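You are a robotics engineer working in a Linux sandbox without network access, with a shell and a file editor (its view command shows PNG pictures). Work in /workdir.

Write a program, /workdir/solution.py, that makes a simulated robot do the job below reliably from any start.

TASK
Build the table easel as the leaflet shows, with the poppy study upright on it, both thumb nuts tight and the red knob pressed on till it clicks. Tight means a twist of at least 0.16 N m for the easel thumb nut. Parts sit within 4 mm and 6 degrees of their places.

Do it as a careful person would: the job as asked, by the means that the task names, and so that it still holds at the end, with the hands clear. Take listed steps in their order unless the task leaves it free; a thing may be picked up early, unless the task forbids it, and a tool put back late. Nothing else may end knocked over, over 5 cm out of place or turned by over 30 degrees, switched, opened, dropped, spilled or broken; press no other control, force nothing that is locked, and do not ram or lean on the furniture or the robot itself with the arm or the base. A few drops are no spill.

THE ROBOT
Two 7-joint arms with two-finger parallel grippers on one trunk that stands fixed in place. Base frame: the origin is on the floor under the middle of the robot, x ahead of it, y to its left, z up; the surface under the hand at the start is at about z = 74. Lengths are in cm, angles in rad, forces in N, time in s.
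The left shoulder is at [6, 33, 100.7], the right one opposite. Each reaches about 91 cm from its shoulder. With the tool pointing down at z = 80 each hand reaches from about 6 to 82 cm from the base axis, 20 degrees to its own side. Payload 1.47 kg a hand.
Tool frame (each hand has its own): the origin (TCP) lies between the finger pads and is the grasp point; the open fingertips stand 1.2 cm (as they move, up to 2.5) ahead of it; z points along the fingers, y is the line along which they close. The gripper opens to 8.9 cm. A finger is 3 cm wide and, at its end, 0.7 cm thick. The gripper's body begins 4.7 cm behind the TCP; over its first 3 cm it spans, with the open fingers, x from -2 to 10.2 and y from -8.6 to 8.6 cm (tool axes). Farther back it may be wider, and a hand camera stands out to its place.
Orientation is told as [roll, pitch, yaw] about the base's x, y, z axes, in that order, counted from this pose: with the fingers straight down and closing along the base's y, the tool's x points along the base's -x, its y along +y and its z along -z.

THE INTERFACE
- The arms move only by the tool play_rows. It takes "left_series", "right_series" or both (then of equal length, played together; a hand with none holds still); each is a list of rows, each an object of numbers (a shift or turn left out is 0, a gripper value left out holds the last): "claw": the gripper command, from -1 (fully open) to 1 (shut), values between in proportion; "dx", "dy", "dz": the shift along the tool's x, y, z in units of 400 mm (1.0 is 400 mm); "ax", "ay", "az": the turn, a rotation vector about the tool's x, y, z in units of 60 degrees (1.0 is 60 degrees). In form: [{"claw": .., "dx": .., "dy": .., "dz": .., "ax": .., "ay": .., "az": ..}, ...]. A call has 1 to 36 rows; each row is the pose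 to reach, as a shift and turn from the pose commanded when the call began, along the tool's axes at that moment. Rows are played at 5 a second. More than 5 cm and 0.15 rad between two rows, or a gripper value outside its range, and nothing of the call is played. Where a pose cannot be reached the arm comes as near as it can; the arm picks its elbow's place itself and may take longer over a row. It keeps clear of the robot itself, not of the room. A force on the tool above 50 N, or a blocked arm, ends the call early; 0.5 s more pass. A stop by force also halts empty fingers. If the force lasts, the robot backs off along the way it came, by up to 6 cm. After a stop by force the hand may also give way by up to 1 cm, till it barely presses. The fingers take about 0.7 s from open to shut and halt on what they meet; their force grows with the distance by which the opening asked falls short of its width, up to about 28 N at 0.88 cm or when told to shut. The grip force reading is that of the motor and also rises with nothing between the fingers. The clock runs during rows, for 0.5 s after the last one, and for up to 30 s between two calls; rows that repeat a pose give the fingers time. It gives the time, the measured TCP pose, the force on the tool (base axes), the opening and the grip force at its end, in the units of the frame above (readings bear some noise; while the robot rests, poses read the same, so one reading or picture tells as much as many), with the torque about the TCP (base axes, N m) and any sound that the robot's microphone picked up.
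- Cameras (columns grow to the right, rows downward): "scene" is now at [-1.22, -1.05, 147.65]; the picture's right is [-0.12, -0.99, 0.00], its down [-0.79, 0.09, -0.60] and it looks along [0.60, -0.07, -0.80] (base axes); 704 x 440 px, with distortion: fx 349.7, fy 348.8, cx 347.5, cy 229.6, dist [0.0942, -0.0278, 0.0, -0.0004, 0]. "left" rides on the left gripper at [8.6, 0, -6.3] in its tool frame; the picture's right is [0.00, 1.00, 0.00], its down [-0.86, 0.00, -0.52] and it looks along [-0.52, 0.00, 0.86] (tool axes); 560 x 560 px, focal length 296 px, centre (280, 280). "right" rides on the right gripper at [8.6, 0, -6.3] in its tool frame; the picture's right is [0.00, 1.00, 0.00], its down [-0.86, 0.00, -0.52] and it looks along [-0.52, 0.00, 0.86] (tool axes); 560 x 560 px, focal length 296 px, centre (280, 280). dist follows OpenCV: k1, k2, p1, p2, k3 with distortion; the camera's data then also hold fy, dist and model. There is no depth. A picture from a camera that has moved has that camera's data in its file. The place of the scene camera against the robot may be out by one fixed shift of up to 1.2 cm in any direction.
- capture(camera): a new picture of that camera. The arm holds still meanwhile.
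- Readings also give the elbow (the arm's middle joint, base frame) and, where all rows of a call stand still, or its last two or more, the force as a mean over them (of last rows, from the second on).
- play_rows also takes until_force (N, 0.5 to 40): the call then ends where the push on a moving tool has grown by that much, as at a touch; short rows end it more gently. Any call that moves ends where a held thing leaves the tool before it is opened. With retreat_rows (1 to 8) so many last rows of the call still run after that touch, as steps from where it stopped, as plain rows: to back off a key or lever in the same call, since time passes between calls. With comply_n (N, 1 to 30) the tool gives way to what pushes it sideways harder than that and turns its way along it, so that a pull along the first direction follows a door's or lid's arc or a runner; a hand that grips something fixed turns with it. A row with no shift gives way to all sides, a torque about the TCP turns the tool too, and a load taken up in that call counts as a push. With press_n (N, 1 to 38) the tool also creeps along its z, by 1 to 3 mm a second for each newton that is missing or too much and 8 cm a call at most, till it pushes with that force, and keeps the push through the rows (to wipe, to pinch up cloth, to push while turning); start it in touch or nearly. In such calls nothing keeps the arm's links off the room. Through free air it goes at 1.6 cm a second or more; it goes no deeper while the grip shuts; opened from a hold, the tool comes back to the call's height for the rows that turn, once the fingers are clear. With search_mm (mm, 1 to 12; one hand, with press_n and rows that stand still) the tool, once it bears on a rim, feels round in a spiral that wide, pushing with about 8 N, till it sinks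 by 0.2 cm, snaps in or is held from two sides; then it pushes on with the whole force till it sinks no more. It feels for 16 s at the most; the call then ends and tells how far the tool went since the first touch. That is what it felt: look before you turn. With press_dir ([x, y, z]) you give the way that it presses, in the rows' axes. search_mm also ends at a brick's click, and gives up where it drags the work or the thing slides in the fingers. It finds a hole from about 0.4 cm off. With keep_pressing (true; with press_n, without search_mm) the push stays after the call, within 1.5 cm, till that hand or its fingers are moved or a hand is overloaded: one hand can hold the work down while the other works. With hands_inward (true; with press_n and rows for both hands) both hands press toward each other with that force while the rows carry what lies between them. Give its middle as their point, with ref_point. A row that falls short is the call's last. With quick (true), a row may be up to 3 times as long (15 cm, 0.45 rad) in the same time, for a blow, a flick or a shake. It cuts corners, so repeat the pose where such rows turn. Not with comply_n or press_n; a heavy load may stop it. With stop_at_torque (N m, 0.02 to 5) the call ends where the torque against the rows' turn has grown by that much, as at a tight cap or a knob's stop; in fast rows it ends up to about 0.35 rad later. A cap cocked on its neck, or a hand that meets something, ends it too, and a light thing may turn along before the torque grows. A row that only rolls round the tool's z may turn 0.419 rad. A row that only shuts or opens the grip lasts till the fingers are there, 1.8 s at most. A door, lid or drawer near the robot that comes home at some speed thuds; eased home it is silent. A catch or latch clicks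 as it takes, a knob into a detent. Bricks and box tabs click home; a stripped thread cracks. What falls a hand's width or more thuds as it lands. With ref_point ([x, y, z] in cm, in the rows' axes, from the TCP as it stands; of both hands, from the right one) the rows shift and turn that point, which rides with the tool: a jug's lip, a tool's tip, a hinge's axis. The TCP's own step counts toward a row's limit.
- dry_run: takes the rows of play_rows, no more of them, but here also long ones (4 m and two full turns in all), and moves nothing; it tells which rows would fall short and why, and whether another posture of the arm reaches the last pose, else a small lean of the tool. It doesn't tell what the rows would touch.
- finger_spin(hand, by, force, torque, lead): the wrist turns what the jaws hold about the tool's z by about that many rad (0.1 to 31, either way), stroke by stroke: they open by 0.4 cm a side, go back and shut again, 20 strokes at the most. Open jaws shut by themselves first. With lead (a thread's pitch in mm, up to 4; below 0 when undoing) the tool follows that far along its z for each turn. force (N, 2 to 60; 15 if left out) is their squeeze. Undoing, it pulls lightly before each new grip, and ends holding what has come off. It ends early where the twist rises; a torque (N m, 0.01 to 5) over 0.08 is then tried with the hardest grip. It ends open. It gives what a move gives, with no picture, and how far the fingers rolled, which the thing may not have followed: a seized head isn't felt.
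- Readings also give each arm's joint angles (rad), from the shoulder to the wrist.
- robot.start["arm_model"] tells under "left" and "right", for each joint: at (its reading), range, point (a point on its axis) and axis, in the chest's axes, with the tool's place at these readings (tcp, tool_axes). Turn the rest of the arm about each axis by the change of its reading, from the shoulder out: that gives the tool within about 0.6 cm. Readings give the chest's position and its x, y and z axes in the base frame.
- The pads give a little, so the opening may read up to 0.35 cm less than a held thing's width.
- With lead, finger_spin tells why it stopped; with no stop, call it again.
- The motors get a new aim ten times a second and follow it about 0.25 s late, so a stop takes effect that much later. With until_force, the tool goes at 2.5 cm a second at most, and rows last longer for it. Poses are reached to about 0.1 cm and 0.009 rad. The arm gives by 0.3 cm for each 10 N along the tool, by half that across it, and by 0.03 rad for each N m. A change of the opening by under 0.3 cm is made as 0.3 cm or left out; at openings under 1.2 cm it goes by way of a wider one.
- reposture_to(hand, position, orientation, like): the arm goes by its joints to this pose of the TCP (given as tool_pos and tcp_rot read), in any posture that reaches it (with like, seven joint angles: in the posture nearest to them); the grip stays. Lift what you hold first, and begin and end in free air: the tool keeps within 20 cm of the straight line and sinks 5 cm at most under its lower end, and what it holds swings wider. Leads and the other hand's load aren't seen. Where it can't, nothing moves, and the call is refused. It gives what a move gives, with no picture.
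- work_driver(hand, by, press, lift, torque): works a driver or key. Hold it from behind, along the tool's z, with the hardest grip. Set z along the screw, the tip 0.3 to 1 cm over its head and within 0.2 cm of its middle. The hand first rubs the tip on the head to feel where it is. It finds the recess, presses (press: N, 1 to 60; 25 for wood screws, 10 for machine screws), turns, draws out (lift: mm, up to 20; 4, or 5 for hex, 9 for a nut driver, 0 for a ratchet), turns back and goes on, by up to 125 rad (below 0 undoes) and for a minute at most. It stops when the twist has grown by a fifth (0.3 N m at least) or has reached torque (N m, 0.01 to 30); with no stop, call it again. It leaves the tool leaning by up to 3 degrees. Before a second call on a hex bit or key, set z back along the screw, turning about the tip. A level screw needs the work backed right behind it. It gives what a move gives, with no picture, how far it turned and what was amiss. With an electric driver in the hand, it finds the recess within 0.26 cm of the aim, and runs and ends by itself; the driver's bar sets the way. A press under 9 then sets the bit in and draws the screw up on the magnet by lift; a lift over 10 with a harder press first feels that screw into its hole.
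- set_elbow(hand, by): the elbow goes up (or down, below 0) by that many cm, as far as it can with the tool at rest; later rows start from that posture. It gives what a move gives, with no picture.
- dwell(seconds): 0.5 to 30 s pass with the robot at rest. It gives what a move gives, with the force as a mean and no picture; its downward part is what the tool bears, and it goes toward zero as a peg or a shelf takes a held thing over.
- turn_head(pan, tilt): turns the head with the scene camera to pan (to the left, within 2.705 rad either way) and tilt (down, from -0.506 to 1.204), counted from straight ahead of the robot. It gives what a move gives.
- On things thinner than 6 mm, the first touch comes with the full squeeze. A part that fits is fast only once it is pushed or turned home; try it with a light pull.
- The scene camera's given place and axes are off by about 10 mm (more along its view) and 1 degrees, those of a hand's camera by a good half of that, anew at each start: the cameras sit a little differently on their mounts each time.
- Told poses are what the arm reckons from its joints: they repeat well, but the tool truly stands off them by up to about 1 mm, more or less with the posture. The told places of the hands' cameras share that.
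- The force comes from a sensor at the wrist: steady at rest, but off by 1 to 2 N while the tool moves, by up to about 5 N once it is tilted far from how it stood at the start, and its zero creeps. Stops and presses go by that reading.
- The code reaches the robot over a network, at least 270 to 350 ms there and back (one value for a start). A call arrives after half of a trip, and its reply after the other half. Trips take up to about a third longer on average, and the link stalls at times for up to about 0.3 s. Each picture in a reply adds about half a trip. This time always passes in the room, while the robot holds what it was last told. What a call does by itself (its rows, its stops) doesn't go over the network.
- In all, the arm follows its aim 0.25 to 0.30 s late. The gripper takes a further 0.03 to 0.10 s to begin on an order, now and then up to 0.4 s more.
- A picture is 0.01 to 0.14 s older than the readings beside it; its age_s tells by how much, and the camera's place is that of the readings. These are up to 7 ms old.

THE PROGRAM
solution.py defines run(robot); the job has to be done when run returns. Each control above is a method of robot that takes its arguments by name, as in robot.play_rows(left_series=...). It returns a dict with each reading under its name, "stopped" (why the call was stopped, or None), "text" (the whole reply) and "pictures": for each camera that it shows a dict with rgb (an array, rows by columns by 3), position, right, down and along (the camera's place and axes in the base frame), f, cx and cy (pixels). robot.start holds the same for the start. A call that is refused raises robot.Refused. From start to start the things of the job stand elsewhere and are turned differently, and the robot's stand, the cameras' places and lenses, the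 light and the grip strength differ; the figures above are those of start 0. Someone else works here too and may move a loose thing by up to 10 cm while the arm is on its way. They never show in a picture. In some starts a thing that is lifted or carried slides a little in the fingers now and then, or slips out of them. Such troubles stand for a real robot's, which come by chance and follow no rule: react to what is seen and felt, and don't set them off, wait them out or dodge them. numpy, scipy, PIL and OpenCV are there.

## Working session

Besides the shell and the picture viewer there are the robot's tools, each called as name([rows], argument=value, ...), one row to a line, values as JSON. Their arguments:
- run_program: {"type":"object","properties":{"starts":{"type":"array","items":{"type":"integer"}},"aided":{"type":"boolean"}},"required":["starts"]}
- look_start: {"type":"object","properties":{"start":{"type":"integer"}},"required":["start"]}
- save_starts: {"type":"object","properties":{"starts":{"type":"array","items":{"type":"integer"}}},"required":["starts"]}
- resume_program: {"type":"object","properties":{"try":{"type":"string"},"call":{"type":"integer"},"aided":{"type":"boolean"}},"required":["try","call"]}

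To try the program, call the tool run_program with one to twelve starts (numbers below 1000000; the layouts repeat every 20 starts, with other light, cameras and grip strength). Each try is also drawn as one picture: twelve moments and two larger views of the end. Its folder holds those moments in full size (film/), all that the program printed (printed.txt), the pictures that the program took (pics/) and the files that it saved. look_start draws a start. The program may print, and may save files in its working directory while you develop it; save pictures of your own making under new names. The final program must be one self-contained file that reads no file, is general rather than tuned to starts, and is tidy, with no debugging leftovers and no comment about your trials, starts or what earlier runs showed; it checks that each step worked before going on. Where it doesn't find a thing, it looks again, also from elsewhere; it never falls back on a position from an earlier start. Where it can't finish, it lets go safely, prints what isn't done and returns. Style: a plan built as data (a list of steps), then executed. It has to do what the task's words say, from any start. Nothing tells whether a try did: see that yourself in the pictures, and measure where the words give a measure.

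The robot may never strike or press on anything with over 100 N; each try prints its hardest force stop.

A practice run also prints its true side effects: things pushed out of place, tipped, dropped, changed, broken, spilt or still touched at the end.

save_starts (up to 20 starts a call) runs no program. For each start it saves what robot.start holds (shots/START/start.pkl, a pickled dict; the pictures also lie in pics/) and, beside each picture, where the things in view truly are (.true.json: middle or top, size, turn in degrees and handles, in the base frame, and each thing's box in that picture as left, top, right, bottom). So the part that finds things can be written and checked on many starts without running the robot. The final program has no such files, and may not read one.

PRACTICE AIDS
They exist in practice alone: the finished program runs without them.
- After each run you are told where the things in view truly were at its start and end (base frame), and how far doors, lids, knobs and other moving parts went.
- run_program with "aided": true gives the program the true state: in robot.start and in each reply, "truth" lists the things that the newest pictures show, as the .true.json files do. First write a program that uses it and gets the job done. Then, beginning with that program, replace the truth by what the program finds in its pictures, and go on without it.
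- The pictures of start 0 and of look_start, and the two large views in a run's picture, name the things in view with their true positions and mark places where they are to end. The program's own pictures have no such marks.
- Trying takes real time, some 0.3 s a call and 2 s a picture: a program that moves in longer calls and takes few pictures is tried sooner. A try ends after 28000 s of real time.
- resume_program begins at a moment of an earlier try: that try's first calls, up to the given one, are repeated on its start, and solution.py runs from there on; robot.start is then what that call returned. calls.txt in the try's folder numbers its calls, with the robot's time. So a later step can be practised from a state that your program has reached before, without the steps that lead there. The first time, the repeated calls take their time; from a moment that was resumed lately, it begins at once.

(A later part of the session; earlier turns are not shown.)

```bash
cd /workdir; cat src/e_arm.py src/f_parts.py
```

```text
# ---------------------------------------------------------------------------- the arms

class Trouble(Exception):
    """A step did not go as planned."""


class Linkage:
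    """The kinematics of one arm, for many postures at once."""
    WRISTS = ((0.0, 1.3), (1.5, 1.0), (-1.5, 1.0), (0.0, -0.7))
    NATURAL = np.array([0.0, 0.0, 0.5, 0.0, 0.12, 0.0, 0.0])
    MARGIN = np.array([0.4, 0.4, 0.4, 0.7, 0.4, 0.4, 0.4])
    LEVER = 25.0

    def __init__(self, start, side):
        model = start["arm_model"][side]
        chest = pose(start["chest position"], Rotation.from_matrix(
            np.transpose(start["chest axes"])).as_matrix())
        self.zero = np.array(model["at"], float)
        self.points = moved(chest, model["point"])
        self.axes = unit(model["axis"]) @ chest[:3, :3].T
        self.tool = chest @ pose(model["tcp"], Rotation.from_matrix(
            np.transpose(model["tool_axes"])).as_matrix())
        self.shoulder = self.points[0]
        self.low, self.high = np.transpose(model["range"]) + [[0.1], [-0.1]]
        self.low[3], self.high[3] = 0.45, 3.0
        self.screws = np.zeros((7, 4, 4))
        self.screws[:, :3, :3] = np.cross(np.eye(3), self.axes[:, None])
        self.screws[:, :3, 3] = np.cross(self.points, self.axes)

    def forward(self, q):
        """Tool poses, and each joint's point and axis."""
        angle = (q - self.zero)[..., None, None]
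        steps = (np.eye(4) + np.sin(angle) * self.screws
                 + (1 - np.cos(angle)) * (self.screws @ self.screws))
        for k in range(1, 7):
            steps[:, k] = steps[:, k - 1] @ steps[:, k]
        turned = steps[..., :3, :3]
        return (steps[:, 6] @ self.tool, (turned @ self.points[..., None])[..., 0]
                + steps[..., :3, 3], (turned @ self.axes[..., None])[..., 0])

    def strain(self, q):
        """How awkward the postures are, and the slope of that."""
        over = np.maximum(q - self.high + self.MARGIN, 0) + np.minimum(q - self.low - 0.4, 0)
        flat = np.maximum(0.45 - abs(q[:, 5]), 0)
        slope = 2 * self.NATURAL * q + 8 * over
        slope[:, 5] -= 8 * flat * np.sign(q[:, 5])
        return (self.NATURAL * q ** 2 + 4 * over ** 2).sum(1) + 4 * flat ** 2, slope

    def follow(self, q, goals, rounds=8, relax=0.0):
        """Postures near q that reach the goals, and whether they do."""
        for k in range(rounds + 1):
            T, points, axes = self.forward(q)
            error = np.hstack([(goals[:, :3, 3] - T[:, :3, 3]) / self.LEVER, Rotation.from_matrix(
                goals[:, :3, :3] @ T[:, :3, :3].transpose(0, 2, 1)).as_rotvec()])
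            if k == rounds:
                return q, np.linalg.norm(error, axis=1) < 0.004
            J = np.concatenate([np.cross(axes, T[:, None, :3, 3] - points) / self.LEVER, axes], 2)
            drift = -relax * self.strain(q)[1] * (k < rounds - 4)
            error -= (drift[:, None] @ J)[:, 0]
            step = drift + (J @ np.linalg.solve(J.transpose(0, 2, 1) @ J + 5e-4 * np.eye(6),
                                                error[..., None]))[..., 0]
            q = q + step / np.maximum(abs(step).max(1, keepdims=True) / 0.45, 1)
            if relax and k < rounds // 3:
                q[:, 6] = wrapped(q[:, 6])
                q[:, :6] = np.clip(q[:, :6], self.low[:6], self.high[:6])
            else:
                q = np.clip(q, self.low, self.high)

    def solve(self, goals):
        """Easy postures for the goals: the goals' indices and the postures."""
        wrist = goals[:, :3, 3] - 22 * goals[:, :3, 2] - self.shoulder
        index = np.repeat(np.flatnonzero(np.linalg.norm(wrist, axis=1) < 74), len(self.WRISTS))
        q = np.tile([0, 0.1, 0, 1.5, 0, 0, 0], (len(index), 1))
        if not len(index):
            return index, q
        q[:, 0] = np.arctan2(wrist[index, 1], wrist[index, 0]) * np.sign(self.axes[0, 2])
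        q[:, 4:6] = np.tile(self.WRISTS, (len(index) // len(self.WRISTS), 1))
        T, _, axes = self.forward(q)
        now, wanted = T[:, :3, 0], goals[index, :3, 0]
        q[:, 6] = np.arctan2((np.cross(now, wanted) * axes[:, 6]).sum(1), (now * wanted).sum(1))
        q, reached = self.follow(q, goals[index], 30, relax=0.15)
        return index[reached], q[reached]

    def gaps(self, q, obstacles, enough=3.0):
        """The least gap between the links and the obstacles in each posture."""
        return self.links(q).clearance(obstacles, enough).reshape(-1, 4).min(1)

    def links(self, q):
        """Four boxes for each posture: upper arm, two parts of the forearm, wrist."""
        T, p, axes = self.forward(q)
        back = T[:, :3, 2]
        elbow_end = p[:, 3] + 0.45 * (p[:, 4] - p[:, 3])
        a = np.stack([p[:, 1], p[:, 3], elbow_end, p[:, 5]], 1)
        b = np.stack([p[:, 3], elbow_end, p[:, 5], T[:, :3, 3] - 24.7 * back], 1)
        along = unit(b - a)
        across = unit(np.cross(axes[:, [3, 3, 3, 5]], along))
        half = np.zeros(a.shape) + [[6.5, 8.5, 6.0], [6.0, 8.5, 5.0], [5.0, 5.5, 3.5], [4.6, 6.0, 4.2]]
        half[..., 2] += np.linalg.norm(b - a, axis=2) / 2
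        return Boxes((a + b) / 2, np.stack([across, np.cross(along, across), along], 3), half)


class Arm:
    """One arm with its gripper and camera."""

    def __init__(self, robot, side):
        self.robot, self.side = robot, side
        self.linkage = Linkage(robot.start, side)
        self.mount = Guess(cm=(0.45, 0.45, 0.9), rad=0.01)
        self.lens = Guess(cm=0.015)
        self.load, self.grip = None, None
        self.engaged = False    # whether it has brought its load to the easel and must stay there
        self.read(robot.start)
        self.aim = self.tool

    def read(self, reply):
        self.reply = reply
        value = {key.removeprefix(self.side + "_"): v for key, v in reply.items()}
        self.tool = pose(value["tool_pos"],
                         Rotation.from_euler("xyz", value["tcp_rot"]).as_matrix() @ DOWN)
        self.chain = [self.tool]
        self.joints = np.array(value["joint angles"], float)
        self.opening = float(value["opening"])
        self.force = np.array(value["contact_force"], float)

    def command(self, name, **arguments):
        """Makes a call; tells whether it was taken."""
        try:
            self.read(getattr(self.robot, name)(**arguments))
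        except self.robot.Refused as refusal:
            LOG("refused", name, refusal)
            return False
        LOG("  ", self.side, name, self.reply["stopped"], "force", self.force, "opening", self.opening)
        if self.load and "left the tool" in (self.reply["stopped"] or ""):
            self.aim = self.tool
            raise Trouble(f"the {self.load.kind.name} slipped out of the fingers")
        return True

    def play(self, poses, opening=None, **options):
        """Plays the poses as rows; tells whether the last one was reached."""
        for first in range(0, len(poses), 36):
            rows = []
            for T in poses[first:first + 36]:
                twist = to_twist(inv(self.aim) @ T) / np.repeat([40, PI / 3], 3)
                rows.append(dict(zip(("dx", "dy", "dz", "ax", "ay", "az"), map(float, twist))))
                if opening is not None:
                    rows[-1]["claw"] = float(np.clip(1 - 2 * opening / WIDE_OPEN, -1, 1))
            if not self.command("play_rows", **{f"{self.side}_series": rows}, **options):
                raise Trouble(f"a move of the {self.side} arm was refused")
            distance, angle = gap(T, self.tool)
            self.aim = self.tool if self.reply["stopped"] or distance > 0.17 or angle > 0.015 else T
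            if self.reply["stopped"] or distance > 0.6 or angle > 0.04:
                return False
        return True

    def path(self, *goals, step=3.5, start=None):
        poses = [self.aim if start is None else start]
        for goal in goals:
            distance, angle = gap(poses[-1], goal)
            n = int(max(distance / step, angle / 0.11)) + 1
            poses += between(poses[-1], goal, np.arange(1, n + 1) / n)
        return poses[1:]

    def move(self, *goals, step=3.5, opening=None, **options):
        return self.play(self.path(*goals, step=step), opening, **options)

    def press(self, poses, way, force, **options):
        """Plays rows while the tool presses along a way."""
        self.play(poses, press_n=force, press_dir=(way @ self.aim[:3, :3]).tolist(), **options)
        self.aim = self.tool

    def set_fingers(self, opening):
        if abs(opening - self.opening) > 0.25:
            self.play([self.aim], opening)

    def swing(self, q, goal=None):
        """Goes straight by the joints to a posture. A swing that is refused is made in two
        halves, or as rows if it is short."""
        tools = self.linkage.forward(np.linspace(self.joints, q, 9))[0]
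        goal = tools[-1] if goal is None else goal
        angles = Rotation.from_matrix(goal[:3, :3] @ DOWN).as_euler("xyz")
        if self.command("reposture_to", hand=self.side, position=goal[:3, 3].tolist(),
                        orientation=angles.tolist(), like=q.tolist()):
            self.aim = goal
        elif abs(q - self.joints).max() > 0.45:
            self.swing((self.joints + q) / 2)
            self.swing(q, goal)
        else:
            self.move(*tools[2:-1:2], goal)
        if self.reply["stopped"] or gap(goal, self.tool)[0] > 1.0:
            self.aim = self.tool
            raise Trouble(f"the {self.side} arm was stopped on its way")

    def holds(self):
        """Whether the fingers are still as far apart as their load is wide."""
        return self.opening > self.grip.width - 0.5

    def hand(self, opening=None):
        """The gripper and what it holds, in the tool frame."""
        boxes = hand_boxes(self.opening if opening is None else opening)
        if self.load:
            boxes += self.load.shape.hull.at(self.load.local)
        return boxes

    def boxes(self):
        return self.linkage.links(self.joints[None]) + self.hand().at(self.tool)

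    def capture(self, other):
        """A picture. The other arm may stand in it."""
        picture = self.robot.capture(camera=self.side)["pictures"][self.side]
        axes = np.column_stack([picture[key] for key in ("right", "down", "along")])
        tool = pose(picture["position"], Rotation.from_matrix(axes).as_matrix()) @ inv(CAMERA)
        self.chain = [tool, Guess(cm=0.08, rad=0.003)]
        robot = hand_boxes(self.opening)[:-3].grown(0.1).at(tool)
        robot += other.linkage.links(other.joints[None])
        robot += hand_boxes(other.opening).grown(0.15).at(other.tool)
        return View(picture, self.chain + [CAMERA, self.mount], self.lens, robot)


# ---------------------------------------------------------------------------- the parts

def base_shape():
    arc = [(11.5, 7.55), (11.37, 7.87), (11.05, 8.0)]
    half = arc + [(-x, y) for x, y in arc[::-1]]
    shape = Shape().prism(half + [(-x, -y) for x, y in half], "z", 0, 2.8, ends=(False, True))
    for x in (-7.5, 7.5):
        shape.window(x, 2, 2.8, 0.84, 0.84).window(x, 5.05, 2.8, 0.54, 1.84)
    shape.ring((-7, -5, 2.8), Z, 2.27, hole=True).ring((7, -5, 2.8), Z, 1.87, hole=True)
    return shape.window(0, 2, 2.8, 1.04, 0.54).solid((-11.5, -8, 0), (11.5, 8, 2.8))


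def upright_shape():
    shape = Shape().block((-0.8, -0.8, 0), (0.8, 0.8, 17.3)).rod(0.27, 17.3, 19.7, ends=(False, True))
    for side in (-Y, Y):
        shape.ring(0.8 * side + 5.6 * Z, side, 0.44, hole=True).mark("dark", side, 0.8 * side + 5.6 * Z)
    for side in (-X, X, -Y, Y):
        shape.mark("white", side, 18.2 * Z, 18.7 * Z, 19.2 * Z)
    return shape


def mast_shape():
    shape = Shape().block((-1, -0.5, 0), (1, 0.5, 23.6)).rod(0.3, 23.6, 24.4, ends=(False, True))
    for side in (-Y, Y):
        shape.mark("beech", side, 0.2 * side + 24.05 * Z)
    return shape


def study_shape():
    shape = Shape().block((-6.2, -0.25, 0), (6.2, 0.25, 13.8))
    return shape.mark("poppy", -Y, (-2, -0.25, 10), (-1, -0.25, 9), (2.5, -0.25, 7))


def brace_shape():
    outline = [(-1.55, 0), (2, 0), (2, 2.4), (-1, 4.8), (-2, 4.8), (-2, 2.05), (-1.55, 2.05)]
    shape = Shape().prism(outline, "x", -0.5, 0.5)
    shape.solid((-0.5, -1.55, 0), (0.5, 2, 2.4)).solid((-0.5, -2, 2.05), (0.5, -1, 4.8))
    slope = Boxes.of(((-0.5, 0, -1.8), (0.5, 3.84, 0))).at(shift(0, -1, 4.8) @ turn(X, -0.6747))
    shape.hull += slope
    shape.core += slope.grown(-0.04)
    return shape


def ledge_shape():
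    outline = [(-2.55, 0), (2.55, 0), (2.55, 1.4), (-0.75, 1.4), (-0.75, 2.2), (-1.25, 2.2),
               (-1.25, 1.4), (-2.05, 1.4), (-2.05, 2.2), (-2.55, 2.2)]
    shape = Shape().prism(outline, "x", -10, 10).solid((-10, -2.55, 0), (10, 2.55, 1.4))
    shape.solid((-10, -2.55, 1.3), (10, -2.05, 2.2)).solid((-10, -1.25, 1.3), (10, -0.75, 2.2))
    for z, side in ((0, -1), (1.4, 1)):
        for x, half in ((-7.5, (0.88, 0.88)), (0, (1.09, 0.59)), (7.5, (0.88, 0.88))):
            shape.window(x, 0.95, z, *half, side)
    return shape


def rail_shape():
    shape = Shape().block((-9.2, -1.2, 0), (9.2, 1.2, 1.2))
    for z, side in ((0, -1), (1.2, 1)):
        shape.window(0, 0, z, 1.09, 0.59, side)
        shape.ring((-7.5, 0, z), side * Z, 0.38, hole=True).ring((7.5, 0, z), side * Z, 0.38, hole=True)
    return shape


def clamp_shape():
    outline = [(-1.85, 0), (-1.3, 0), (-1.3, 0.6), (1.15, 0.6), (1.15, 0), (1.85, 0), (1.85, 1.8),
               (-1.85, 1.8)]
    shape = Shape().prism(outline, "x", -2.6, 2.6).solid((-2.6, -1.85, 0.6), (2.6, 1.85, 1.8))
    shape.solid((-2.6, -1.85, 0), (2.6, -1.3, 0.7)).solid((-2.6, 1.15, 0), (2.6, 1.85, 0.7))
    shape.mark("dark", Z, (0, 0.6, 1.8)).mark("beech", Z, (0, -0.6, 1.8))
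    return shape.window(0, 0.5, 1.8, 1.06, 0.56).window(0, 0.5, 0.6, 1.06, 0.56, -1)


def disc_shape(radius, height, bore):
    shape = Shape().rod(radius, 0, height)
    for side, level in ((-Z, 0 * Z), (Z, height * Z)):
        shape.ring(level, side, bore, hole=True)
    return shape


def cup_shape(radius, height, inner):
    return Shape().rod(radius, 0, height).ring((0, 0, height), Z, inner, hole=True)


def knob_shape():
    shape = Shape().rod(0.87, 0, 0.75, ends=(True, False)).rod(1.08, 1.3, 1.7, ends=(False, False))
    shape.ring((0, 0, 1.7), Z, 1.08, faces=((0.75, 0.66), (0, 1)))
    shape.ring((0, 0, 1.3), -Z, 1.08, faces=((0.4, 0.9), (0, 1)))
    shape.ring((0, 0, 2.3), Z, 0.45, faces=((1, 0), (0.75, 0.66)))
    return shape.solid((-0.55, -0.55, 0), (0.55, 0.55, 2.1))


def pin_shape():
    shape = Shape().rod(0.4, -2.52, 2.52, axis=Y)
    return shape.ring(2.6 * Y, Y, 0.32, hole=True).ring(-2.6 * Y, -Y, 0.32, hole=True)


def tray_shape():
    shape = Shape().block((-7.4, -3, 0), (7.4, 3, 0.6))
    for x in (-5.7, -1.9):
        shape.solid((x - 0.7, -0.55, 0.6), (x + 0.7, 2.3, 1.6))
    for x in (1.9, 5.7):
        shape.block((x - 0.5, -2, 0.6), (x + 0.5, 2, 1.5))
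    return shape


def leaflet_shape():
    slope = shift(0, 0, 0.5) @ turn(X, -0.495)
    shape = Shape().line((-21, 0, 0.5), (21, 0, 0.5), -Y, -Y)
    for x in (-21, 21):
        shape.line((x, 0, 0.5), moved(slope, (x, 0, 20)), Z - Y, Z - Y)
    shape.hull = Boxes.of(((-21.2, 0, 0), (21.2, 2, 31))).at(slope) + Boxes.of(((-21.2, 0, 0), (21.2, 15, 1)))
    shape.core = shape.hull.grown(-0.4)
    return shape


@dataclass(eq=False)
class Grip:
    """The tool's pose in a part's frame, the part's width there, and how unwelcome the grip is."""
    T: np.ndarray
    width: float
    cost: float
    play: float = 0.7


def grips(points, pointing, cameras, width, leans, cost=0.0, play=0.7, corner=False):
    """Grips whose fingertips reach as deep as a point, with the camera on one of the given sides.

    leans maps each lean about the line of closing to its cost; below 0 the hand leans toward the
    camera. With corner, a leaning fingertip has its leading corner near the point.
    """
    found = []
    for point, camera, (lean, extra) in itertools.product(points, cameras, leans.items()):
        square = pose(point, np.column_stack([camera, np.cross(pointing, camera), pointing]))
        tip = shift(corner * 0.7 * np.sign(lean), 0, -TIP_CORNER * abs(np.sin(lean)))
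        T = square @ tip @ turn(Y, lean) @ shift(0, 0, -finger_reach(width))
        found.append(Grip(T, width, cost + extra, play))
    return found


@dataclass(eq=False)
class Kind:
    """A sort of thing: its look, its grips, the ways in which it can lie (the usual one first),
    and either the turns that change nothing about it or the axis about which it is round."""
    name: str
    shape: Shape
    colour: str
    grips: list = ()
    lies: tuple = (SAME,)
    turns: tuple = (SAME,)
    axis: np.ndarray = None

    def __post_init__(self):
        self.rests = []
        for T in self.lies:
            corners = self.shape.body.at(T).corners().reshape(-1, 3)
            middle = (corners.min(0) + corners.max(0)) / 2
            self.rests.append(shift(-middle[0], -middle[1], -corners[:, 2].min()) @ T)
        if self.axis is not None:
            self.turns = [T @ turn(self.axis, k * PI / 8) for T in self.turns for k in range(16)]


HALF_TURN = (SAME, turn(Z, PI))
ON_BACK, ON_SIDE, OVER = turn(X, -PI / 2), turn(Y, PI / 2), turn(Y, PI)
FAR = {0.55: 6, 0.8: 6.5, 1.0: 7}    # leans that serve only to fetch a thing from far off
CUPS = {0.35: 0, 0.6: 0.3, -0.35: 0.5, 0: 0.5, -0.6: 0.8, 0.85: 0.8, -0.85: 1.2}
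POSTS = {-0.26: 0, -0.1: 0.6, -0.45: 1.0}

KINDS = {kind.name: kind for kind in (
    Kind("base", base_shape(), "beech", (
        grips([(-7, -7.3, 1.5)], -Z, (X, -X), 1.4, {0: 0, 0.25: 1}, play=1.1)
        + grips([(-10.05, -5, 1.5)], -Z, (Y, -Y), 2.9, {0: 0, 0.25: 1}, play=1.1)
        + grips([(9.77, 5.05, 1.5), (-9.77, 5.05, 1.5)], -Z, (Y, -Y), 3.46, {0: 1.5}, play=0.21))),
    Kind("leaflet", leaflet_shape(), "white"),
    Kind("tray", tray_shape(), "walnut"),
    Kind("stand", Shape().block((-6.9, -3, 0), (6.9, 3, 3.3)), "walnut"),
    Kind("study", study_shape(), "white",
         grips([(-3.5, 0, 12.1), (3.5, 0, 12.1)], -Z, (X, -X), 0.5, {0: 0, 0.3: 0.4, -0.3: 0.6}),
         (ON_BACK,)),
    Kind("ledge", ledge_shape(), "beech", (
        grips([(x, -1.65, 1.52) for x in (-2, 0, 2)], -Z, (X, -X), 1.8, {0: 0}, play=0.45)
        + grips([(x, 0, 0.2) for x in (-3, 0, 3)], -Z, (X, -X), 5.1, {0: 1, 0.3: 1.5, -0.3: 1.5})
        + grips([(0, 0, 2.0)], Z, (X, -X), 5.1, {0: 6}))),
    Kind("rail", rail_shape(), "beech",
         grips([(-3.75, 0, 0.2), (3.75, 0, 0.2)], -Z, (X,), 2.4, {0: 0, 0.25: 0.5, -0.25: 0.7}),
         turns=HALF_TURN + tuple(shift(0, 0, 1.2) @ OVER @ T for T in HALF_TURN)),
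    Kind("upright", upright_shape(), "beech", (
        grips([(0, 0.6, 9), (0, 0.6, 11)], Y, (Z,), 1.6, POSTS)
        + grips([(0.6, 0, 9)], X, (Z,), 1.6, POSTS, cost=1)
        + grips([(0, 0.6, 9)], Y, (Z, -Z), 1.6, {0: 6, 0.5: 6.5})),
        (ON_BACK, ON_SIDE @ ON_BACK), HALF_TURN),
    Kind("mast", mast_shape(), "walnut", (
        grips([(0, 0.35, 11.5), (0, 0.35, 13.5)], Y, (Z,), 2.0, POSTS)
        + grips([(0, 0.35, 12)], Y, (Z, -Z), 2.0, {0: 6, 0.4: 6.5})), (ON_BACK,), HALF_TURN),
    Kind("clamp", clamp_shape(), "beech", (
        grips([(0, 0, 0.75)], -Z, (Y, -Y), 5.2, {0: 0.3, 0.3: 0.8, -0.3: 0.8})
        + grips([(0, 0, 0.2)], -Z, (X, -X), 3.7, {0: 0, 0.3: 0.5, -0.3: 0.5, **FAR})
        + grips([(0, 0, 0.2)], -Z, (Y, -Y), 5.2, FAR))),
    Kind("brace", brace_shape(), "walnut", (
        grips([(0, -0.1, 2.3)], -Z, (Y,), 1.0, {-0.46: 0, -0.62: 0.4})
        + grips([(0, -0.1, 2.3)], -Z, (-Y,), 1.0, {0.46: 1.5, 0.7: 0.8})
        + grips([(0, 0, 1.5)], -Z, (Y, -Y), 1.0, {0: 6, **FAR})),
        (SAME, ON_SIDE, inv(ON_SIDE))),
    Kind("pot", cup_shape(2.18, 5.0, 1.94), "clay", grips([(0, 0, 2.3)], -Z, (X,), 4.4, CUPS),
         (SAME, ON_BACK), axis=Z),
    Kind("beaker", cup_shape(1.77, 6.2, 1.53), "green", grips([(0, 0, 2.6)], -Z, (X,), 3.6, CUPS),
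         (SAME, ON_BACK), axis=Z),
    Kind("knob", knob_shape(), "red",
         grips([(0, 0, 0.7)], -Z, (X,), 2.2, {0: 0}, corner=True)
         + grips([(0, 0, 0.3)], -Z, (X,), 2.2, FAR, corner=True), axis=Z),
    Kind("nut", disc_shape(1.16, 1.3, 0.3), "brass",
         grips([(0, 0, 0.25)], -Z, (X,), 2.35, {0: 0, **FAR}, corner=True),
         turns=(SAME, shift(0, 0, 1.3) @ OVER), axis=Z),
    Kind("washer", disc_shape(1.0, 0.3, 0.34), "white",
         grips([(0, 0, -0.2)], -Z, (X,), 2.0, {0: 0}, play=0.4)
         + grips([(0, 0, 0.08)], -Z, (X,), 2.0, {0: 3}, play=0.4), axis=Z),
    Kind("pin", pin_shape(), "brass",
         grips([(0, -2.35, -1.25)], -Z, (-Y,), 0.8, {-0.44: 0}, play=0.5)
         + grips([(0, -2.6, -1.1)], -Z, (-Y,), 0.8, {-0.2: 0.6, 0: 1.2}, play=0.5)
         + grips([(0, -2.6, -0.32)], -Z, (-Y,), 0.8, {0: 3}, play=0.5),
         turns=HALF_TURN, axis=Y))}
```

```bash
cd /workdir; cat src/g_scene.py src/h_motion.py
```

```text
# ---------------------------------------------------------------------------- the scene

class Chart:
    """Pictures laid onto a level plane over the table: rows along x, columns along y."""
    CELL, ORIGIN, SIZE = 0.3, np.array([12.0, -78.0]), (340, 430)

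    def __init__(self, views, colour, height, known):
        to_world = np.array([[0, self.CELL, self.ORIGIN[0]], [self.CELL, 0, self.ORIGIN[1]],
                             [0, 0, TABLE + height], [0, 0, 1]])
        total = np.zeros(self.SIZE + (2,), np.float32)
        for view in views:
            clear = view.clear_of(view.robot + known)
            lens = np.array([[view.f, 0, view.centre[0]], [0, view.f, view.centre[1]], [0, 0, 1]])
            total += cv2.warpPerspective(
                np.float32(np.dstack([view.shows(colour) * clear, clear])),
                lens @ inv(view.T)[:3] @ to_world, self.SIZE[::-1],
                flags=cv2.INTER_LINEAR | cv2.WARP_INVERSE_MAP)
        self.seen = total[..., 1] > 0.5
        self.share = total[..., 0] / (total[..., 1] + 0.2)

    @classmethod
    def cells(cls, points):
        return np.int32(np.round((np.asarray(points)[..., :2] - cls.ORIGIN) / cls.CELL))

    @classmethod
    def stamp(cls, boxes, reach):
        """The boxes' footprint, in a square of cells about the origin."""
        mask = np.zeros((2 * reach + 1,) * 2, np.uint8)
        for corners in boxes.corners():
            points = np.int32(np.round((corners[:, 1::-1] / cls.CELL + reach) * 8))
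            cv2.fillConvexPoly(mask, cv2.convexHull(points), 1, shift=3)
        return mask

    def matches(self, boxes, turn_of_symmetry, allowed, count):
        """The likeliest poses of a footprint that has this colour inside and another round it."""
        radius = np.linalg.norm(boxes.corners()[..., :2], axis=2).max()
        yaws = np.arange(0, turn_of_symmetry, max(min(0.9 / radius, 0.26), 0.08))
        scores, stamps = [], [self.stamp(boxes.at(turn(Z, yaw)), int(radius / self.CELL) + 6)
                              for yaw in yaws]
        for inside in stamps:
            rim = (cv2.dilate(inside, np.ones((9, 9))) - cv2.dilate(inside, np.ones((3, 3))))
            scores.append(cv2.filter2D(self.share, -1, np.float32(inside / inside.sum()
                                                                  - rim / rim.sum())))
        best, which = np.max(scores, 0) * allowed, np.argmax(scores, 0)
        found = []
        while len(found) < count and best.max() > max([0.2] + [0.6 * f[1] for f in found]):
            cell = np.unravel_index(best.argmax(), best.shape)
            x, y = self.ORIGIN + self.CELL * np.array(cell)
            found.append((shift(x, y, TABLE) @ turn(Z, yaws[which[cell]]), best[cell]))
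            taken = np.argwhere(ndimage.binary_dilation(stamps[which[cell]], iterations=4))
            taken = np.clip(taken + cell - len(stamps[0]) // 2, 0, np.array(self.SIZE) - 1)
            best[tuple(taken.T)] = 0
        return found


class Thing:
    """One thing. Its guess is the pose of a pivot on its carrier (a hand, the base or, with
    None, the room), and the offset leads from that pivot to the thing's own frame."""

    def __init__(self, kind):
        self.kind, self.shape = kind, kind.shape
        self.carrier, self.guess, self.offset = None, None, SAME
        self.seat = None
        self.misses = collections.Counter()

    @property
    def chain(self):
        return (self.carrier.chain if self.carrier else []) + [self.guess, self.offset]

    @property
    def local(self):
        return self.guess.T @ self.offset

    @property
    def T(self):
        return resolve(self.chain)[0]

    def set(self, local, carrier=None, pivot=None):
        """Without a pivot it gets a level one under its middle."""
        if pivot is None:
            boxes = self.shape.body.at(local)
            foot = (boxes.middle - boxes.extent())[:, 2].min()
            pivot = shift(*boxes.middle[0, :2], foot)
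        self.carrier, self.guess, self.offset = carrier, Guess(pivot), inv(pivot) @ local

    def doubt(self, wide=1.0):
        """Opens the guess to a new fit, as far as the thing can have moved where it is."""
        if isinstance(self.carrier, Arm):
            self.guess.doubt((0.1 * wide, 0.07, 0.08 * wide), (0.012, 0.012 * wide, 0.012), 0)
        elif self.carrier:
            self.guess.doubt((0.05 * wide, 0.05 * wide, 0.08 * wide), 0.022, 0.8)
        else:
            swing = min(0.2 / self.shape.body.half[0].max(), 0.08)
            self.guess.doubt((0.15 * wide, 0.15 * wide, 0.04), (0.003, 0.003, swing * wide),
                             (1, 1, 0, 0, 0, 1))


class Scene:
    """What is known about the table and the things on it."""
    STOCK = ("base", "leaflet", "stand", "study", "tray", "pin", "pin", "washer", "washer", "ledge",
             "rail", "upright", "upright", "mast", "clamp", "brace", "brace", "pot", "beaker",
             "knob", "nut", "nut")
    RIDERS = dict(stand=[("study", shift(0, 0, 0.6))],
                  tray=[("pin", shift(-5.7, 0, 2)), ("pin", shift(-1.9, 0, 2)),
                        ("washer", shift(1.9, 0, 1.5)), ("washer", shift(5.7, 0, 1.5))])

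    def __init__(self):
        self.things = [Thing(KINDS[name]) for name in self.STOCK]
        self.base = self.things[0]
        self.top = np.ones(Chart.SIZE, bool)
        self.bare = np.zeros(Chart.SIZE, bool)
        self.near_edge = 15.0

    def room(self):
        """The table, the wall behind it, the clutter on its far left and the side wall."""
        edge = self.near_edge
        return Boxes.of(((edge - 1, -78, 60), (120, 130, TABLE)),
                        ((edge + 70, -99, 60), (130, 130, 200)),
                        ((edge + 35, 50, 60), (120, 130, 102)), ((-50, -140, 60), (130, -90, 200)))

    def loose(self):
        """The parts that are not yet built in."""
        return [t for t in self.known() if t.kind.grips and t is not self.base and not t.carrier]

    def movable(self):
        """The loose parts that need no holder to stand in."""
        return [t for t in self.loose() if t.kind.name not in ("study", "pin", "washer")]

    def riders(self):
        return [t for t in self.things if t.carrier is self.base]

    def every(self, name):
        return [t for t in self.things if t.kind.name == name]

    def known(self, without=()):
        return [t for t in self.things if t.guess and t not in without
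                and (self.base.guess or t.carrier is not self.base)]

    def boxes(self, without=(), which="hull"):
        return Boxes.join(getattr(t.shape, which).at(t.T) for t in self.known(without))

    def sightings(self, thing, views):
        cores = self.boxes([thing], "core")
        return [Sighting(view, thing.shape, thing.chain, view.robot + cores) for view in views]

    def measure(self, views, things, wide=1.0, untouched=False):
        """Fits the things to the views, the first within wider bounds; tells for each the share
        of its edges that were found. With two views the hands' poses are adjusted as well.
        What the last look told of built-in parts still counts if they are untouched since."""
        for thing in things:
            if untouched and thing.carrier is self.base:
                thing.guess.cov = 2 * thing.guess.cov + Guess(cm=0.01, rad=0.001).cov
            else:
                thing.doubt(wide if thing is things[0] else 1.0)
        drifts = [view.chain[1] for view in views] if len(views) > 1 else []
        seen = [self.sightings(thing, views) for thing in things]
        rough = [(g, 4 * g.cov) for g in drifts] + [(t.guess, t.guess.cov) for t in things[::-1]]
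        fit(sum(seen, []), [t.guess for t in things] + drifts, rough)
        LOG("measured", [(t.kind.name, [len(x) for x in s], round(support(s), 2)) for t, s in zip(things, seen)], SHOW(views, sum(seen, [])))
        return [support(s) for s in seen]

    def chart_table(self, views):
        """Finds the table top and the room on it that nothing unknown takes up."""
        chart = Chart(views, "table", 0, self.boxes().grown(0.5))
        bare = chart.share > 0.35
        rows = np.flatnonzero(bare.sum(1) > 0.5 * chart.seen.sum(1) + 20)
        self.near_edge = Chart.ORIGIN[0] + Chart.CELL * rows[0]
        depth = slice(rows[0], rows[0] + int(70 / Chart.CELL))
        columns = np.flatnonzero(bare[depth].sum(0) > 0.4 * chart.seen[depth].sum(0) + 10)
        self.top = np.zeros(Chart.SIZE, bool)
        self.top[depth, columns[0]:columns[-1] + 1] = True
        self.bare = self.top & ndimage.binary_closing(bare | ~chart.seen, iterations=2)

    def candidates(self, kind, rest, views):
        """Rough level poses of a kind of thing, each with its likeness, among no known things."""
        if kind.name == "leaflet":
            x, y = np.indices(Chart.SIZE) * Chart.CELL + Chart.ORIGIN[:, None, None]
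            behind = (abs(x - self.base.T[0, 3] - 16) < 12) & (abs(y - self.base.T[1, 3]) < 20)
            askew = turn(Z, -PI / 2 - 0.3)
            foot = Boxes.of(((-21, 0, 0), (21, 3, 1))).at(askew)
            return [(T @ askew @ inv(rest), 1.0) for T, _ in
                    Chart(views, kind.colour, 0, Boxes()).matches(foot, 0.61, behind, 1)]
        boxes = kind.shape.body.at(rest)
        height = (boxes.middle + boxes.extent())[:, 2].max()
        chart = Chart(views, kind.colour, 0.6 * height, self.boxes().grown(0.3))
        if kind.axis is not None and abs(rest[2, :3] @ kind.axis) > 0.9:
            return chart.matches(boxes, 0.01, self.top, 3)
        spins = 2 if boxes.extent()[:, :2].max() > 2.4 else 8
        return [(T @ turn(Z, 2 * PI * k / spins), likeness)
                for T, likeness in chart.matches(boxes, PI, self.top, 3) for k in range(spins)]

    def find(self, thing, views, ways=1):
        """Looks for a thing all over the table, lying in one of its first so many ways."""
        kind, best = thing.kind, (0.95, None, SAME)
        thing.guess, thing.carrier = None, None
        cores = self.boxes(which="core")
        group = [(kind.shape, SAME)] + [(KINDS[name].shape, offset)
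                                        for name, offset in self.RIDERS.get(kind.name, [])]
        for rest in kind.rests[:ways]:
            size = kind.shape.body.at(rest).extent().max(0)[:2]
            for T, likeness in self.candidates(kind, rest, views):
                guess = Guess(T, (*(0.4 + 0.03 * size), 0.02),
                              (0.002, 0.002, min(0.5 / size.max(), 0.2)))
                seen = [Sighting(view, shape, [guess, rest @ offset], view.robot + cores)
                        for view in views for shape, offset in group]
                fit(seen, [guess], [(guess, guess.cov)])
                score = support(seen) + 0.6 * likeness + 0.4 * (marked(seen) - 0.5)
                LOG("     ", kind.name, T[:2, 3], round(np.degrees(yaw_of(T))), likeness, support(seen), marked(seen))
                best = max(best, (score, guess, rest), key=lambda entry: entry[0])
        _, thing.guess, thing.offset = best
        return thing.guess is not None

    def calibrate(self, views):
        """Finds the base and, from its several views, how the cameras sit on the hands."""
        mounts = list({view.chain[-1]: None for view in views})
        start, best = [(m.T, m.cov) for m in mounts], (0.75, None, None)
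        wide, self.base.guess = Guess(cm=0.9, rad=(0.012, 0.012, 0.04)).cov, None
        for T, _ in self.candidates(self.base.kind, SAME, views)[:2]:
            for mount, (M, cov) in zip(mounts, start):
                mount.T, mount.home, mount.cov = M, M, cov
            self.base.guess = Guess(T, (1, 1, 0.02), (0.001, 0.001, 0.06))
            seen = [s for s in self.sightings(self.base, views) if len(s) > 40]
            slack = [Guess(cm=0.06, rad=0.002) for _ in seen]
            for s, guess in zip(seen, slack):
                s.chain = s.chain + [guess]
            fit(seen, [self.base.guess] + mounts + slack, [(guess, wide) for guess in slack])
            LOG("base", support(seen), [round(support([s]), 2) for s in seen])
            best = max(best, (support(seen), self.base.guess, [m.T for m in mounts]),
                       key=lambda entry: entry[0])
        _, self.base.guess, fitted = best
        for k, mount in enumerate(mounts):
            mount.T, mount.cov = (fitted[k], start[k][1] / 9) if fitted else start[k]
            mount.home = mount.T
        return fitted is not None

    def refine(self, views):
        """Adjusts the cameras and the larger wooden things to each other."""
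        things = [t for t in self.known() if t.kind.colour in ("beech", "walnut")]
        for thing in things:
            thing.guess.doubt((0.2, 0.2, 0.01), (0.001, 0.001, 0.02))
        links = {link: None for view in views for link in view.chain if isinstance(link, Guess)}
        fit([s for t in things for s in self.sightings(t, views)],
            [t.guess for t in things] + list(links), reaches=(2.5, 1.8))

    def take_stock(self, views):
        """Looks for every thing whose place is not known."""
        for thing in self.things:
            if not thing.guess and self.find(thing, views):
                for name, offset in self.RIDERS.get(thing.kind.name, []):
                    next(t for t in self.every(name) if not t.guess).set(thing.T @ offset)


# ---------------------------------------------------------------------------- planning moves

@dataclass(eq=False)
class Stance:
    """How an arm meets a part: the tool's pose there, and its pose and posture on the approach."""
    arm: Arm
    grip: Grip
    T: np.ndarray
    hover: np.ndarray
    q: np.ndarray
    cost: float
    tag: int = 0

    def sweep(self):
        """The room that the arm takes from the approach to the part."""
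        linkage, way = self.arm.linkage, self.hover[:3, 3] - self.T[:3, 3]
        q = np.vstack([self.q, linkage.follow(self.q[None], self.T[None])[0]])
        hand = hand_boxes(self.grip.width + 2 * self.grip.play)
        return linkage.links(q) + hand.at(along(self.T, way, np.linspace(0, 1, 4)))


def seconds(q, other):
    """About how long an arm takes between two postures."""
    return abs(q - other).max(-1) / 0.75


class Mover:
    """Plans and makes the arms' moves through free air."""

    def __init__(self, robot, scene):
        self.scene = scene
        self.arms = [Arm(robot, "left"), Arm(robot, "right")]
        self.trunk = Boxes.of(((-12, -50, 60), (15, 50, 76)), ((-10, -9, 60), (6, 9, 160)), *(
            arm.linkage.shoulder + [(-8, -8, -27), (8, 8, 8)] for arm in self.arms))
        self.random = np.random.default_rng(1)

    def other(self, arm):
        return self.arms[arm is self.arms[0]]

    def obstacles(self, arm):
        return self.scene.room() + self.scene.boxes([arm.load])

    def postures(self, arm, tools, obstacles, way=None):
        """The easiest clear posture for each tool pose, and its cost: infinite if there is none.
        With a way, the posture is that for the pose shifted by it, and must lead back."""
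        best, costs = np.zeros((len(tools), 7)), np.full(len(tools), np.inf)
        if not len(tools):
            return best, costs
        linkage = arm.linkage
        index, q = linkage.solve(tools)
        cost = np.zeros(len(index))
        for share in (0, 0.5, 1) if len(index) and way is not None else [0] * bool(len(index)):
            if share:
                q, reached = linkage.follow(q, along(tools[index], way, [share])[:, 0], 5)
                cost[~reached] = np.inf
            room = linkage.gaps(q, obstacles)
            cost += np.where(room > 1, 0.05 * (3 - room), np.inf)
            cost += linkage.strain(q)[0] / (1 if way is None else 3)
        cost += 0.08 * seconds(q, arm.joints)
        for k in np.argsort(-cost):
            best[index[k]], costs[index[k]] = q[k], cost[k]
        return best, costs

    def stances(self, wishes, parts, way, things):
        """Stances for the wishes (arm, grip) on a part at any of its poses, coming from way and
        clear of the things' boxes. Each is tagged with the index of its pose."""
        room = self.scene.room() + self.trunk
        shares = np.linspace(0, 1, int(np.linalg.norm(way) / 2.5) + 2)
        clear = {}
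        for grip in {grip: None for _, grip in wishes}:
            hand = hand_boxes(grip.width + 2 * grip.play) + hand_boxes(grip.width)[:4]
            tools = np.reshape(parts, (-1, 4, 4)) @ grip.T
            tags = np.flatnonzero((tools[:, 2, 2] < 0.05) & (hand.gaps(tools, room, 0.2) > 0.05))
            gaps = hand.gaps(along(tools[tags], way, shares), things, 1.3).reshape(-1, len(shares))
            clear[grip] = [(tag, tools[tag], grip.cost + 1.5 * max(0.7 - gap.min(), 0))
                           for tag, gap in zip(tags, gaps) if gap.min() > 0.08 and gap[-1] > 0.6]
        found = []
        for arm in self.arms:
            options = [(grip, *entry) for who, grip in wishes if who is arm for entry in clear[grip]]
            q, costs = self.postures(arm, np.array([o[2] for o in options]),
                                     self.scene.room() + things, way)
            found += [Stance(arm, grip, T, pose(way) @ T, q[k], cost + costs[k], tag)
                      for k, (grip, tag, T, cost) in enumerate(options) if costs[k] < np.inf]
        return sorted(found, key=lambda stance: stance.cost)

    def gaps(self, arm, q, obstacles):
        """Tool poses for the postures, and the least gap between arm and obstacles in each."""
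        tools = arm.linkage.forward(q)[0]
        return tools, np.minimum(arm.hand().gaps(tools, obstacles + self.trunk, 3.5),
                                 arm.linkage.gaps(q, obstacles, 3.5))

    def passable(self, arm, a, b, obstacles):
        """Whether the joints can go straight from one posture to another. The gap to the
        obstacles may be small near the ends and must be wide between them."""
        tools, gaps = self.gaps(arm, np.linspace(a, b, int(abs(b - a).max() / 0.05) + 3), obstacles)
        gone = np.r_[0, np.cumsum(np.linalg.norm(np.diff(tools[:, :3, 3], axis=0), axis=1))]
        needed = np.minimum(gaps[0] + 0.15 * gone, gaps[-1] + 0.15 * (gone[-1] - gone))
        return (gaps > np.minimum(needed - np.clip(needed / 2, 0.05, 0.4), 3.2)).all()

    def raised(self, arm, q):
        """The posture, and the same with the hand higher up or drawn in."""
        T = arm.linkage.forward(q[None])[0][0]
        inward = unit((arm.linkage.shoulder - T[:3, 3]) * (1, 1, 0))
        ways = [7 * Z, 15 * Z + 4 * inward, 24 * Z + 12 * inward, 4 * Z - 12 * T[:3, 2],
                8 * Z + 12 * inward, -5 * T[:3, 2]]
        goals = np.array([pose(way) @ T for way in ways])
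        others, reached = arm.linkage.follow(np.tile(q, (len(goals), 1)), goals, 10)
        return np.vstack([q, others[reached]])

    def route(self, arm, q, obstacles):
        """The quickest clear list of postures that leads to q, or None."""
        linkage, random, n = arm.linkage, self.random, 90
        starts, ends = self.raised(arm, arm.joints), self.raised(arm, q)
        share = np.clip(random.uniform(-0.2, 1.2, (n, 1)) + random.normal(0, 0.3, (n, 7)), 0, 1)
        mixed = (1 - share) * random.choice(starts, n) + share * random.choice(ends, n)
        mixed[:, 1] -= random.uniform(0, 0.7, n)
        mixed[:, 0] += random.normal(0, 0.2, n)
        nodes = np.vstack([starts[1:], ends[1:], np.clip(mixed, linkage.low, linkage.high)])
        nodes = np.vstack([arm.joints, q, nodes[self.gaps(arm, nodes, obstacles)[1] > 2.5]])
        costs = 1.2 + seconds(nodes[:, None], nodes) + 0.05 * abs(nodes[:, None] - nodes).sum(2)
        passable = functools.cache(lambda a, b: self.passable(arm, nodes[a], nodes[b], obstacles))
        for _ in range(400):
            lengths, onward = dijkstra(costs, indices=1, return_predecessors=True)
            if lengths[0] == np.inf:
                break
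            route = [0]
            while route[-1] != 1:
                route.append(onward[route[-1]])
            closed = next((leg for leg in zip(route, route[1:]) if not passable(*leg)), None)
            if closed is None:
                return nodes[route[1:]]
            costs[closed] = costs[closed[::-1]] = np.inf
        return None

    def go(self, arm, goal, q):
        """Swings the arm to a pose and posture; tells whether there was a clear way."""
        route = self.route(arm, q, self.obstacles(arm) + self.other(arm).boxes())
        for stop in [] if route is None else route:
            arm.swing(stop, goal if np.array_equal(stop, q) else None)
        return route is not None

    def travel(self, arm, goal, q, needed=None, opening=WIDE_OPEN):
        """Takes the tool to the goal in posture q. The other arm makes way unless it is engaged;
        needed is further room that it must not take up. An empty hand travels wide open, or with
        the given opening where it would not fit otherwise."""
        other = self.other(arm)
        self.withdraw(arm)
        if not arm.load and hand_boxes(WIDE_OPEN).at(goal).touch(self.obstacles(arm), 1.2):
            arm.set_fingers(min(opening, arm.opening))
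        else:
            self.spread(arm)
        needed = arm.linkage.links(q[None]) + arm.hand().at(goal) + (needed or Boxes())
        if (needed.touch(other.boxes(), 2.5) and not other.engaged) or not self.go(arm, goal, q):
            if not other.engaged:
                self.retire(other)
            if not self.go(arm, goal, q):
                raise Trouble(f"there is no clear way for the {arm.side} arm")
        self.spread(arm)

    def spread(self, arm):
        """Opens an empty hand wide, out of its camera's way, where there is room."""
        obstacles = self.obstacles(arm) + self.other(arm).boxes()
        if not arm.load and not hand_boxes(WIDE_OPEN).at(arm.tool).touch(obstacles, 0.8):
            arm.set_fingers(WIDE_OPEN)

    def retire(self, arm, first_try=True):
        """Takes an arm out of the way, to its own side; the other goes first if it bars the way."""
        self.withdraw(arm)
        spot = pose((32, np.sign(arm.linkage.shoulder[1]) * 44, 108), DOWN)
        if np.linalg.norm(spot[:3, 3] - arm.tool[:3, 3]) < 3:
            return
        tools = np.array([spot @ turn(Z, k * PI / 6) for k in range(12)])
        q, costs = self.postures(arm, tools, self.obstacles(arm) + self.other(arm).boxes())
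        best = np.argmin(costs + 0.3 * seconds(q, arm.joints))
        if costs[best] < np.inf and self.go(arm, tools[best], q[best]):
            return
        if not first_try or self.other(arm).engaged:
            raise Trouble(f"the {arm.side} arm cannot make way")
        self.retire(self.other(arm), False)
        self.withdraw(arm, 2.5)
        self.retire(arm, False)

    def withdraw(self, arm, wanted=0.5):
        """Backs the hand out in a straight line, if it stands close to anything."""
        obstacles = self.obstacles(arm) + self.other(arm).boxes()
        now = arm.hand().at(arm.tool).clearance(obstacles).min()
        if now >= wanted:
            return
        back, inward = -arm.tool[:3, 2], unit((arm.linkage.shoulder - arm.tool[:3, 3]) * (1, 1, 0))
        lengths, options = np.arange(1.0, 21.0), []
        for rank, way in enumerate(unit([back, Z, back + Z, back + 0.5 * inward, Z + inward, inward])):
            tools = along(arm.tool, way, lengths)
            q, reached = arm.linkage.follow(np.tile(arm.joints, (len(tools), 1)), tools, 8)
            gaps, links = arm.hand().gaps(tools, obstacles), arm.linkage.gaps(q, obstacles)
            worst = np.minimum.accumulate(np.where(reached, np.minimum(gaps, links), -9))
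            merit = np.minimum(gaps, 2.2) + 8 * np.minimum(worst - min(now, 0.25), 0)
            options += zip(merit - 0.03 * lengths - 0.1 * rank, tools)
        arm.move(max(options, key=lambda option: option[0])[1], step=2.5)

    def crossed(self, arm, q, taken):
        """For each posture, whether the taken room lies between it and the arm's own side."""
        outward = -np.sign(arm.linkage.shoulder[1] * arm.linkage.axes[0, 2])
        swung = (q[:, None] - np.outer([0.15, 0.3, 0.5], [outward, 0.3, 0, 0, 0, 0, 0])).reshape(-1, 7)
        return self.gaps(arm, swung, taken)[1].reshape(-1, 3).min(1) < 2.5

    def viewpoint(self, arm, point, taken, flaw, reach=(15, 25), heights=(0.25, 1.15)):
        """A tool pose and posture from which the arm's camera sees a point, with the arm clear of
        the taken room. flaw(tool) rates what the picture would lack."""
        n, random = 800, self.random
        bearing, height = random.uniform(-PI, PI, n), random.uniform(*heights, n)
        out = np.column_stack([np.cos(bearing) * np.cos(height), np.sin(bearing) * np.cos(height),
                               np.sin(height)])
        sight = unit(random.normal(size=(n, 3)) * 0.12 - out)
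        right = unit(np.cross(random.normal(size=(n, 3)) * 0.8 - Z, sight))
        cameras = np.tile(SAME, (n, 1, 1))
        cameras[:, :3] = np.stack([right, np.cross(sight, right), sight,
                                   point + out * random.uniform(*reach, (n, 1))], 2)
        tools = np.vstack([[arm.tool], cameras @ inv(CAMERA)])
        obstacles = self.obstacles(arm) + taken
        clear = (arm.hand().gaps(tools, obstacles + self.trunk, 2.5) > 2.2) & (tools[:, 2, 2] < 0.1)
        here = clear[0] and not arm.linkage.links(arm.joints[None]).touch(obstacles, 1.5)
        tools = tools[1:][clear[1:]][:250]
        q, costs = self.postures(arm, tools, obstacles + taken.grown(1.5))
        costs += 0.3 + 0.05 * seconds(q, arm.joints) + 3 * self.crossed(arm, q, taken)
        options = [(costs[k] + flaw(tools[k]), tools[k], q[k])
                   for k in np.argsort(costs)[:30] if costs[k] < np.inf]
        options += [(flaw(arm.tool), arm.tool, None)] * bool(here)
        LOG("viewpoints", len(tools), len(options), np.sort([o[0] for o in options])[:3])
        return [option[1:] for option in sorted(options, key=lambda option: option[0])]

    def take_viewpoint(self, arm, *arguments, **options):
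        for tool, q in self.viewpoint(arm, *arguments, **options)[:6]:
            try:
                if q is not None:
                    self.travel(arm, tool, q)
                return True
            except Trouble as trouble:
                LOG("viewpoint failed:", trouble)
                if arm.reply["stopped"]:
                    raise
        return False
```

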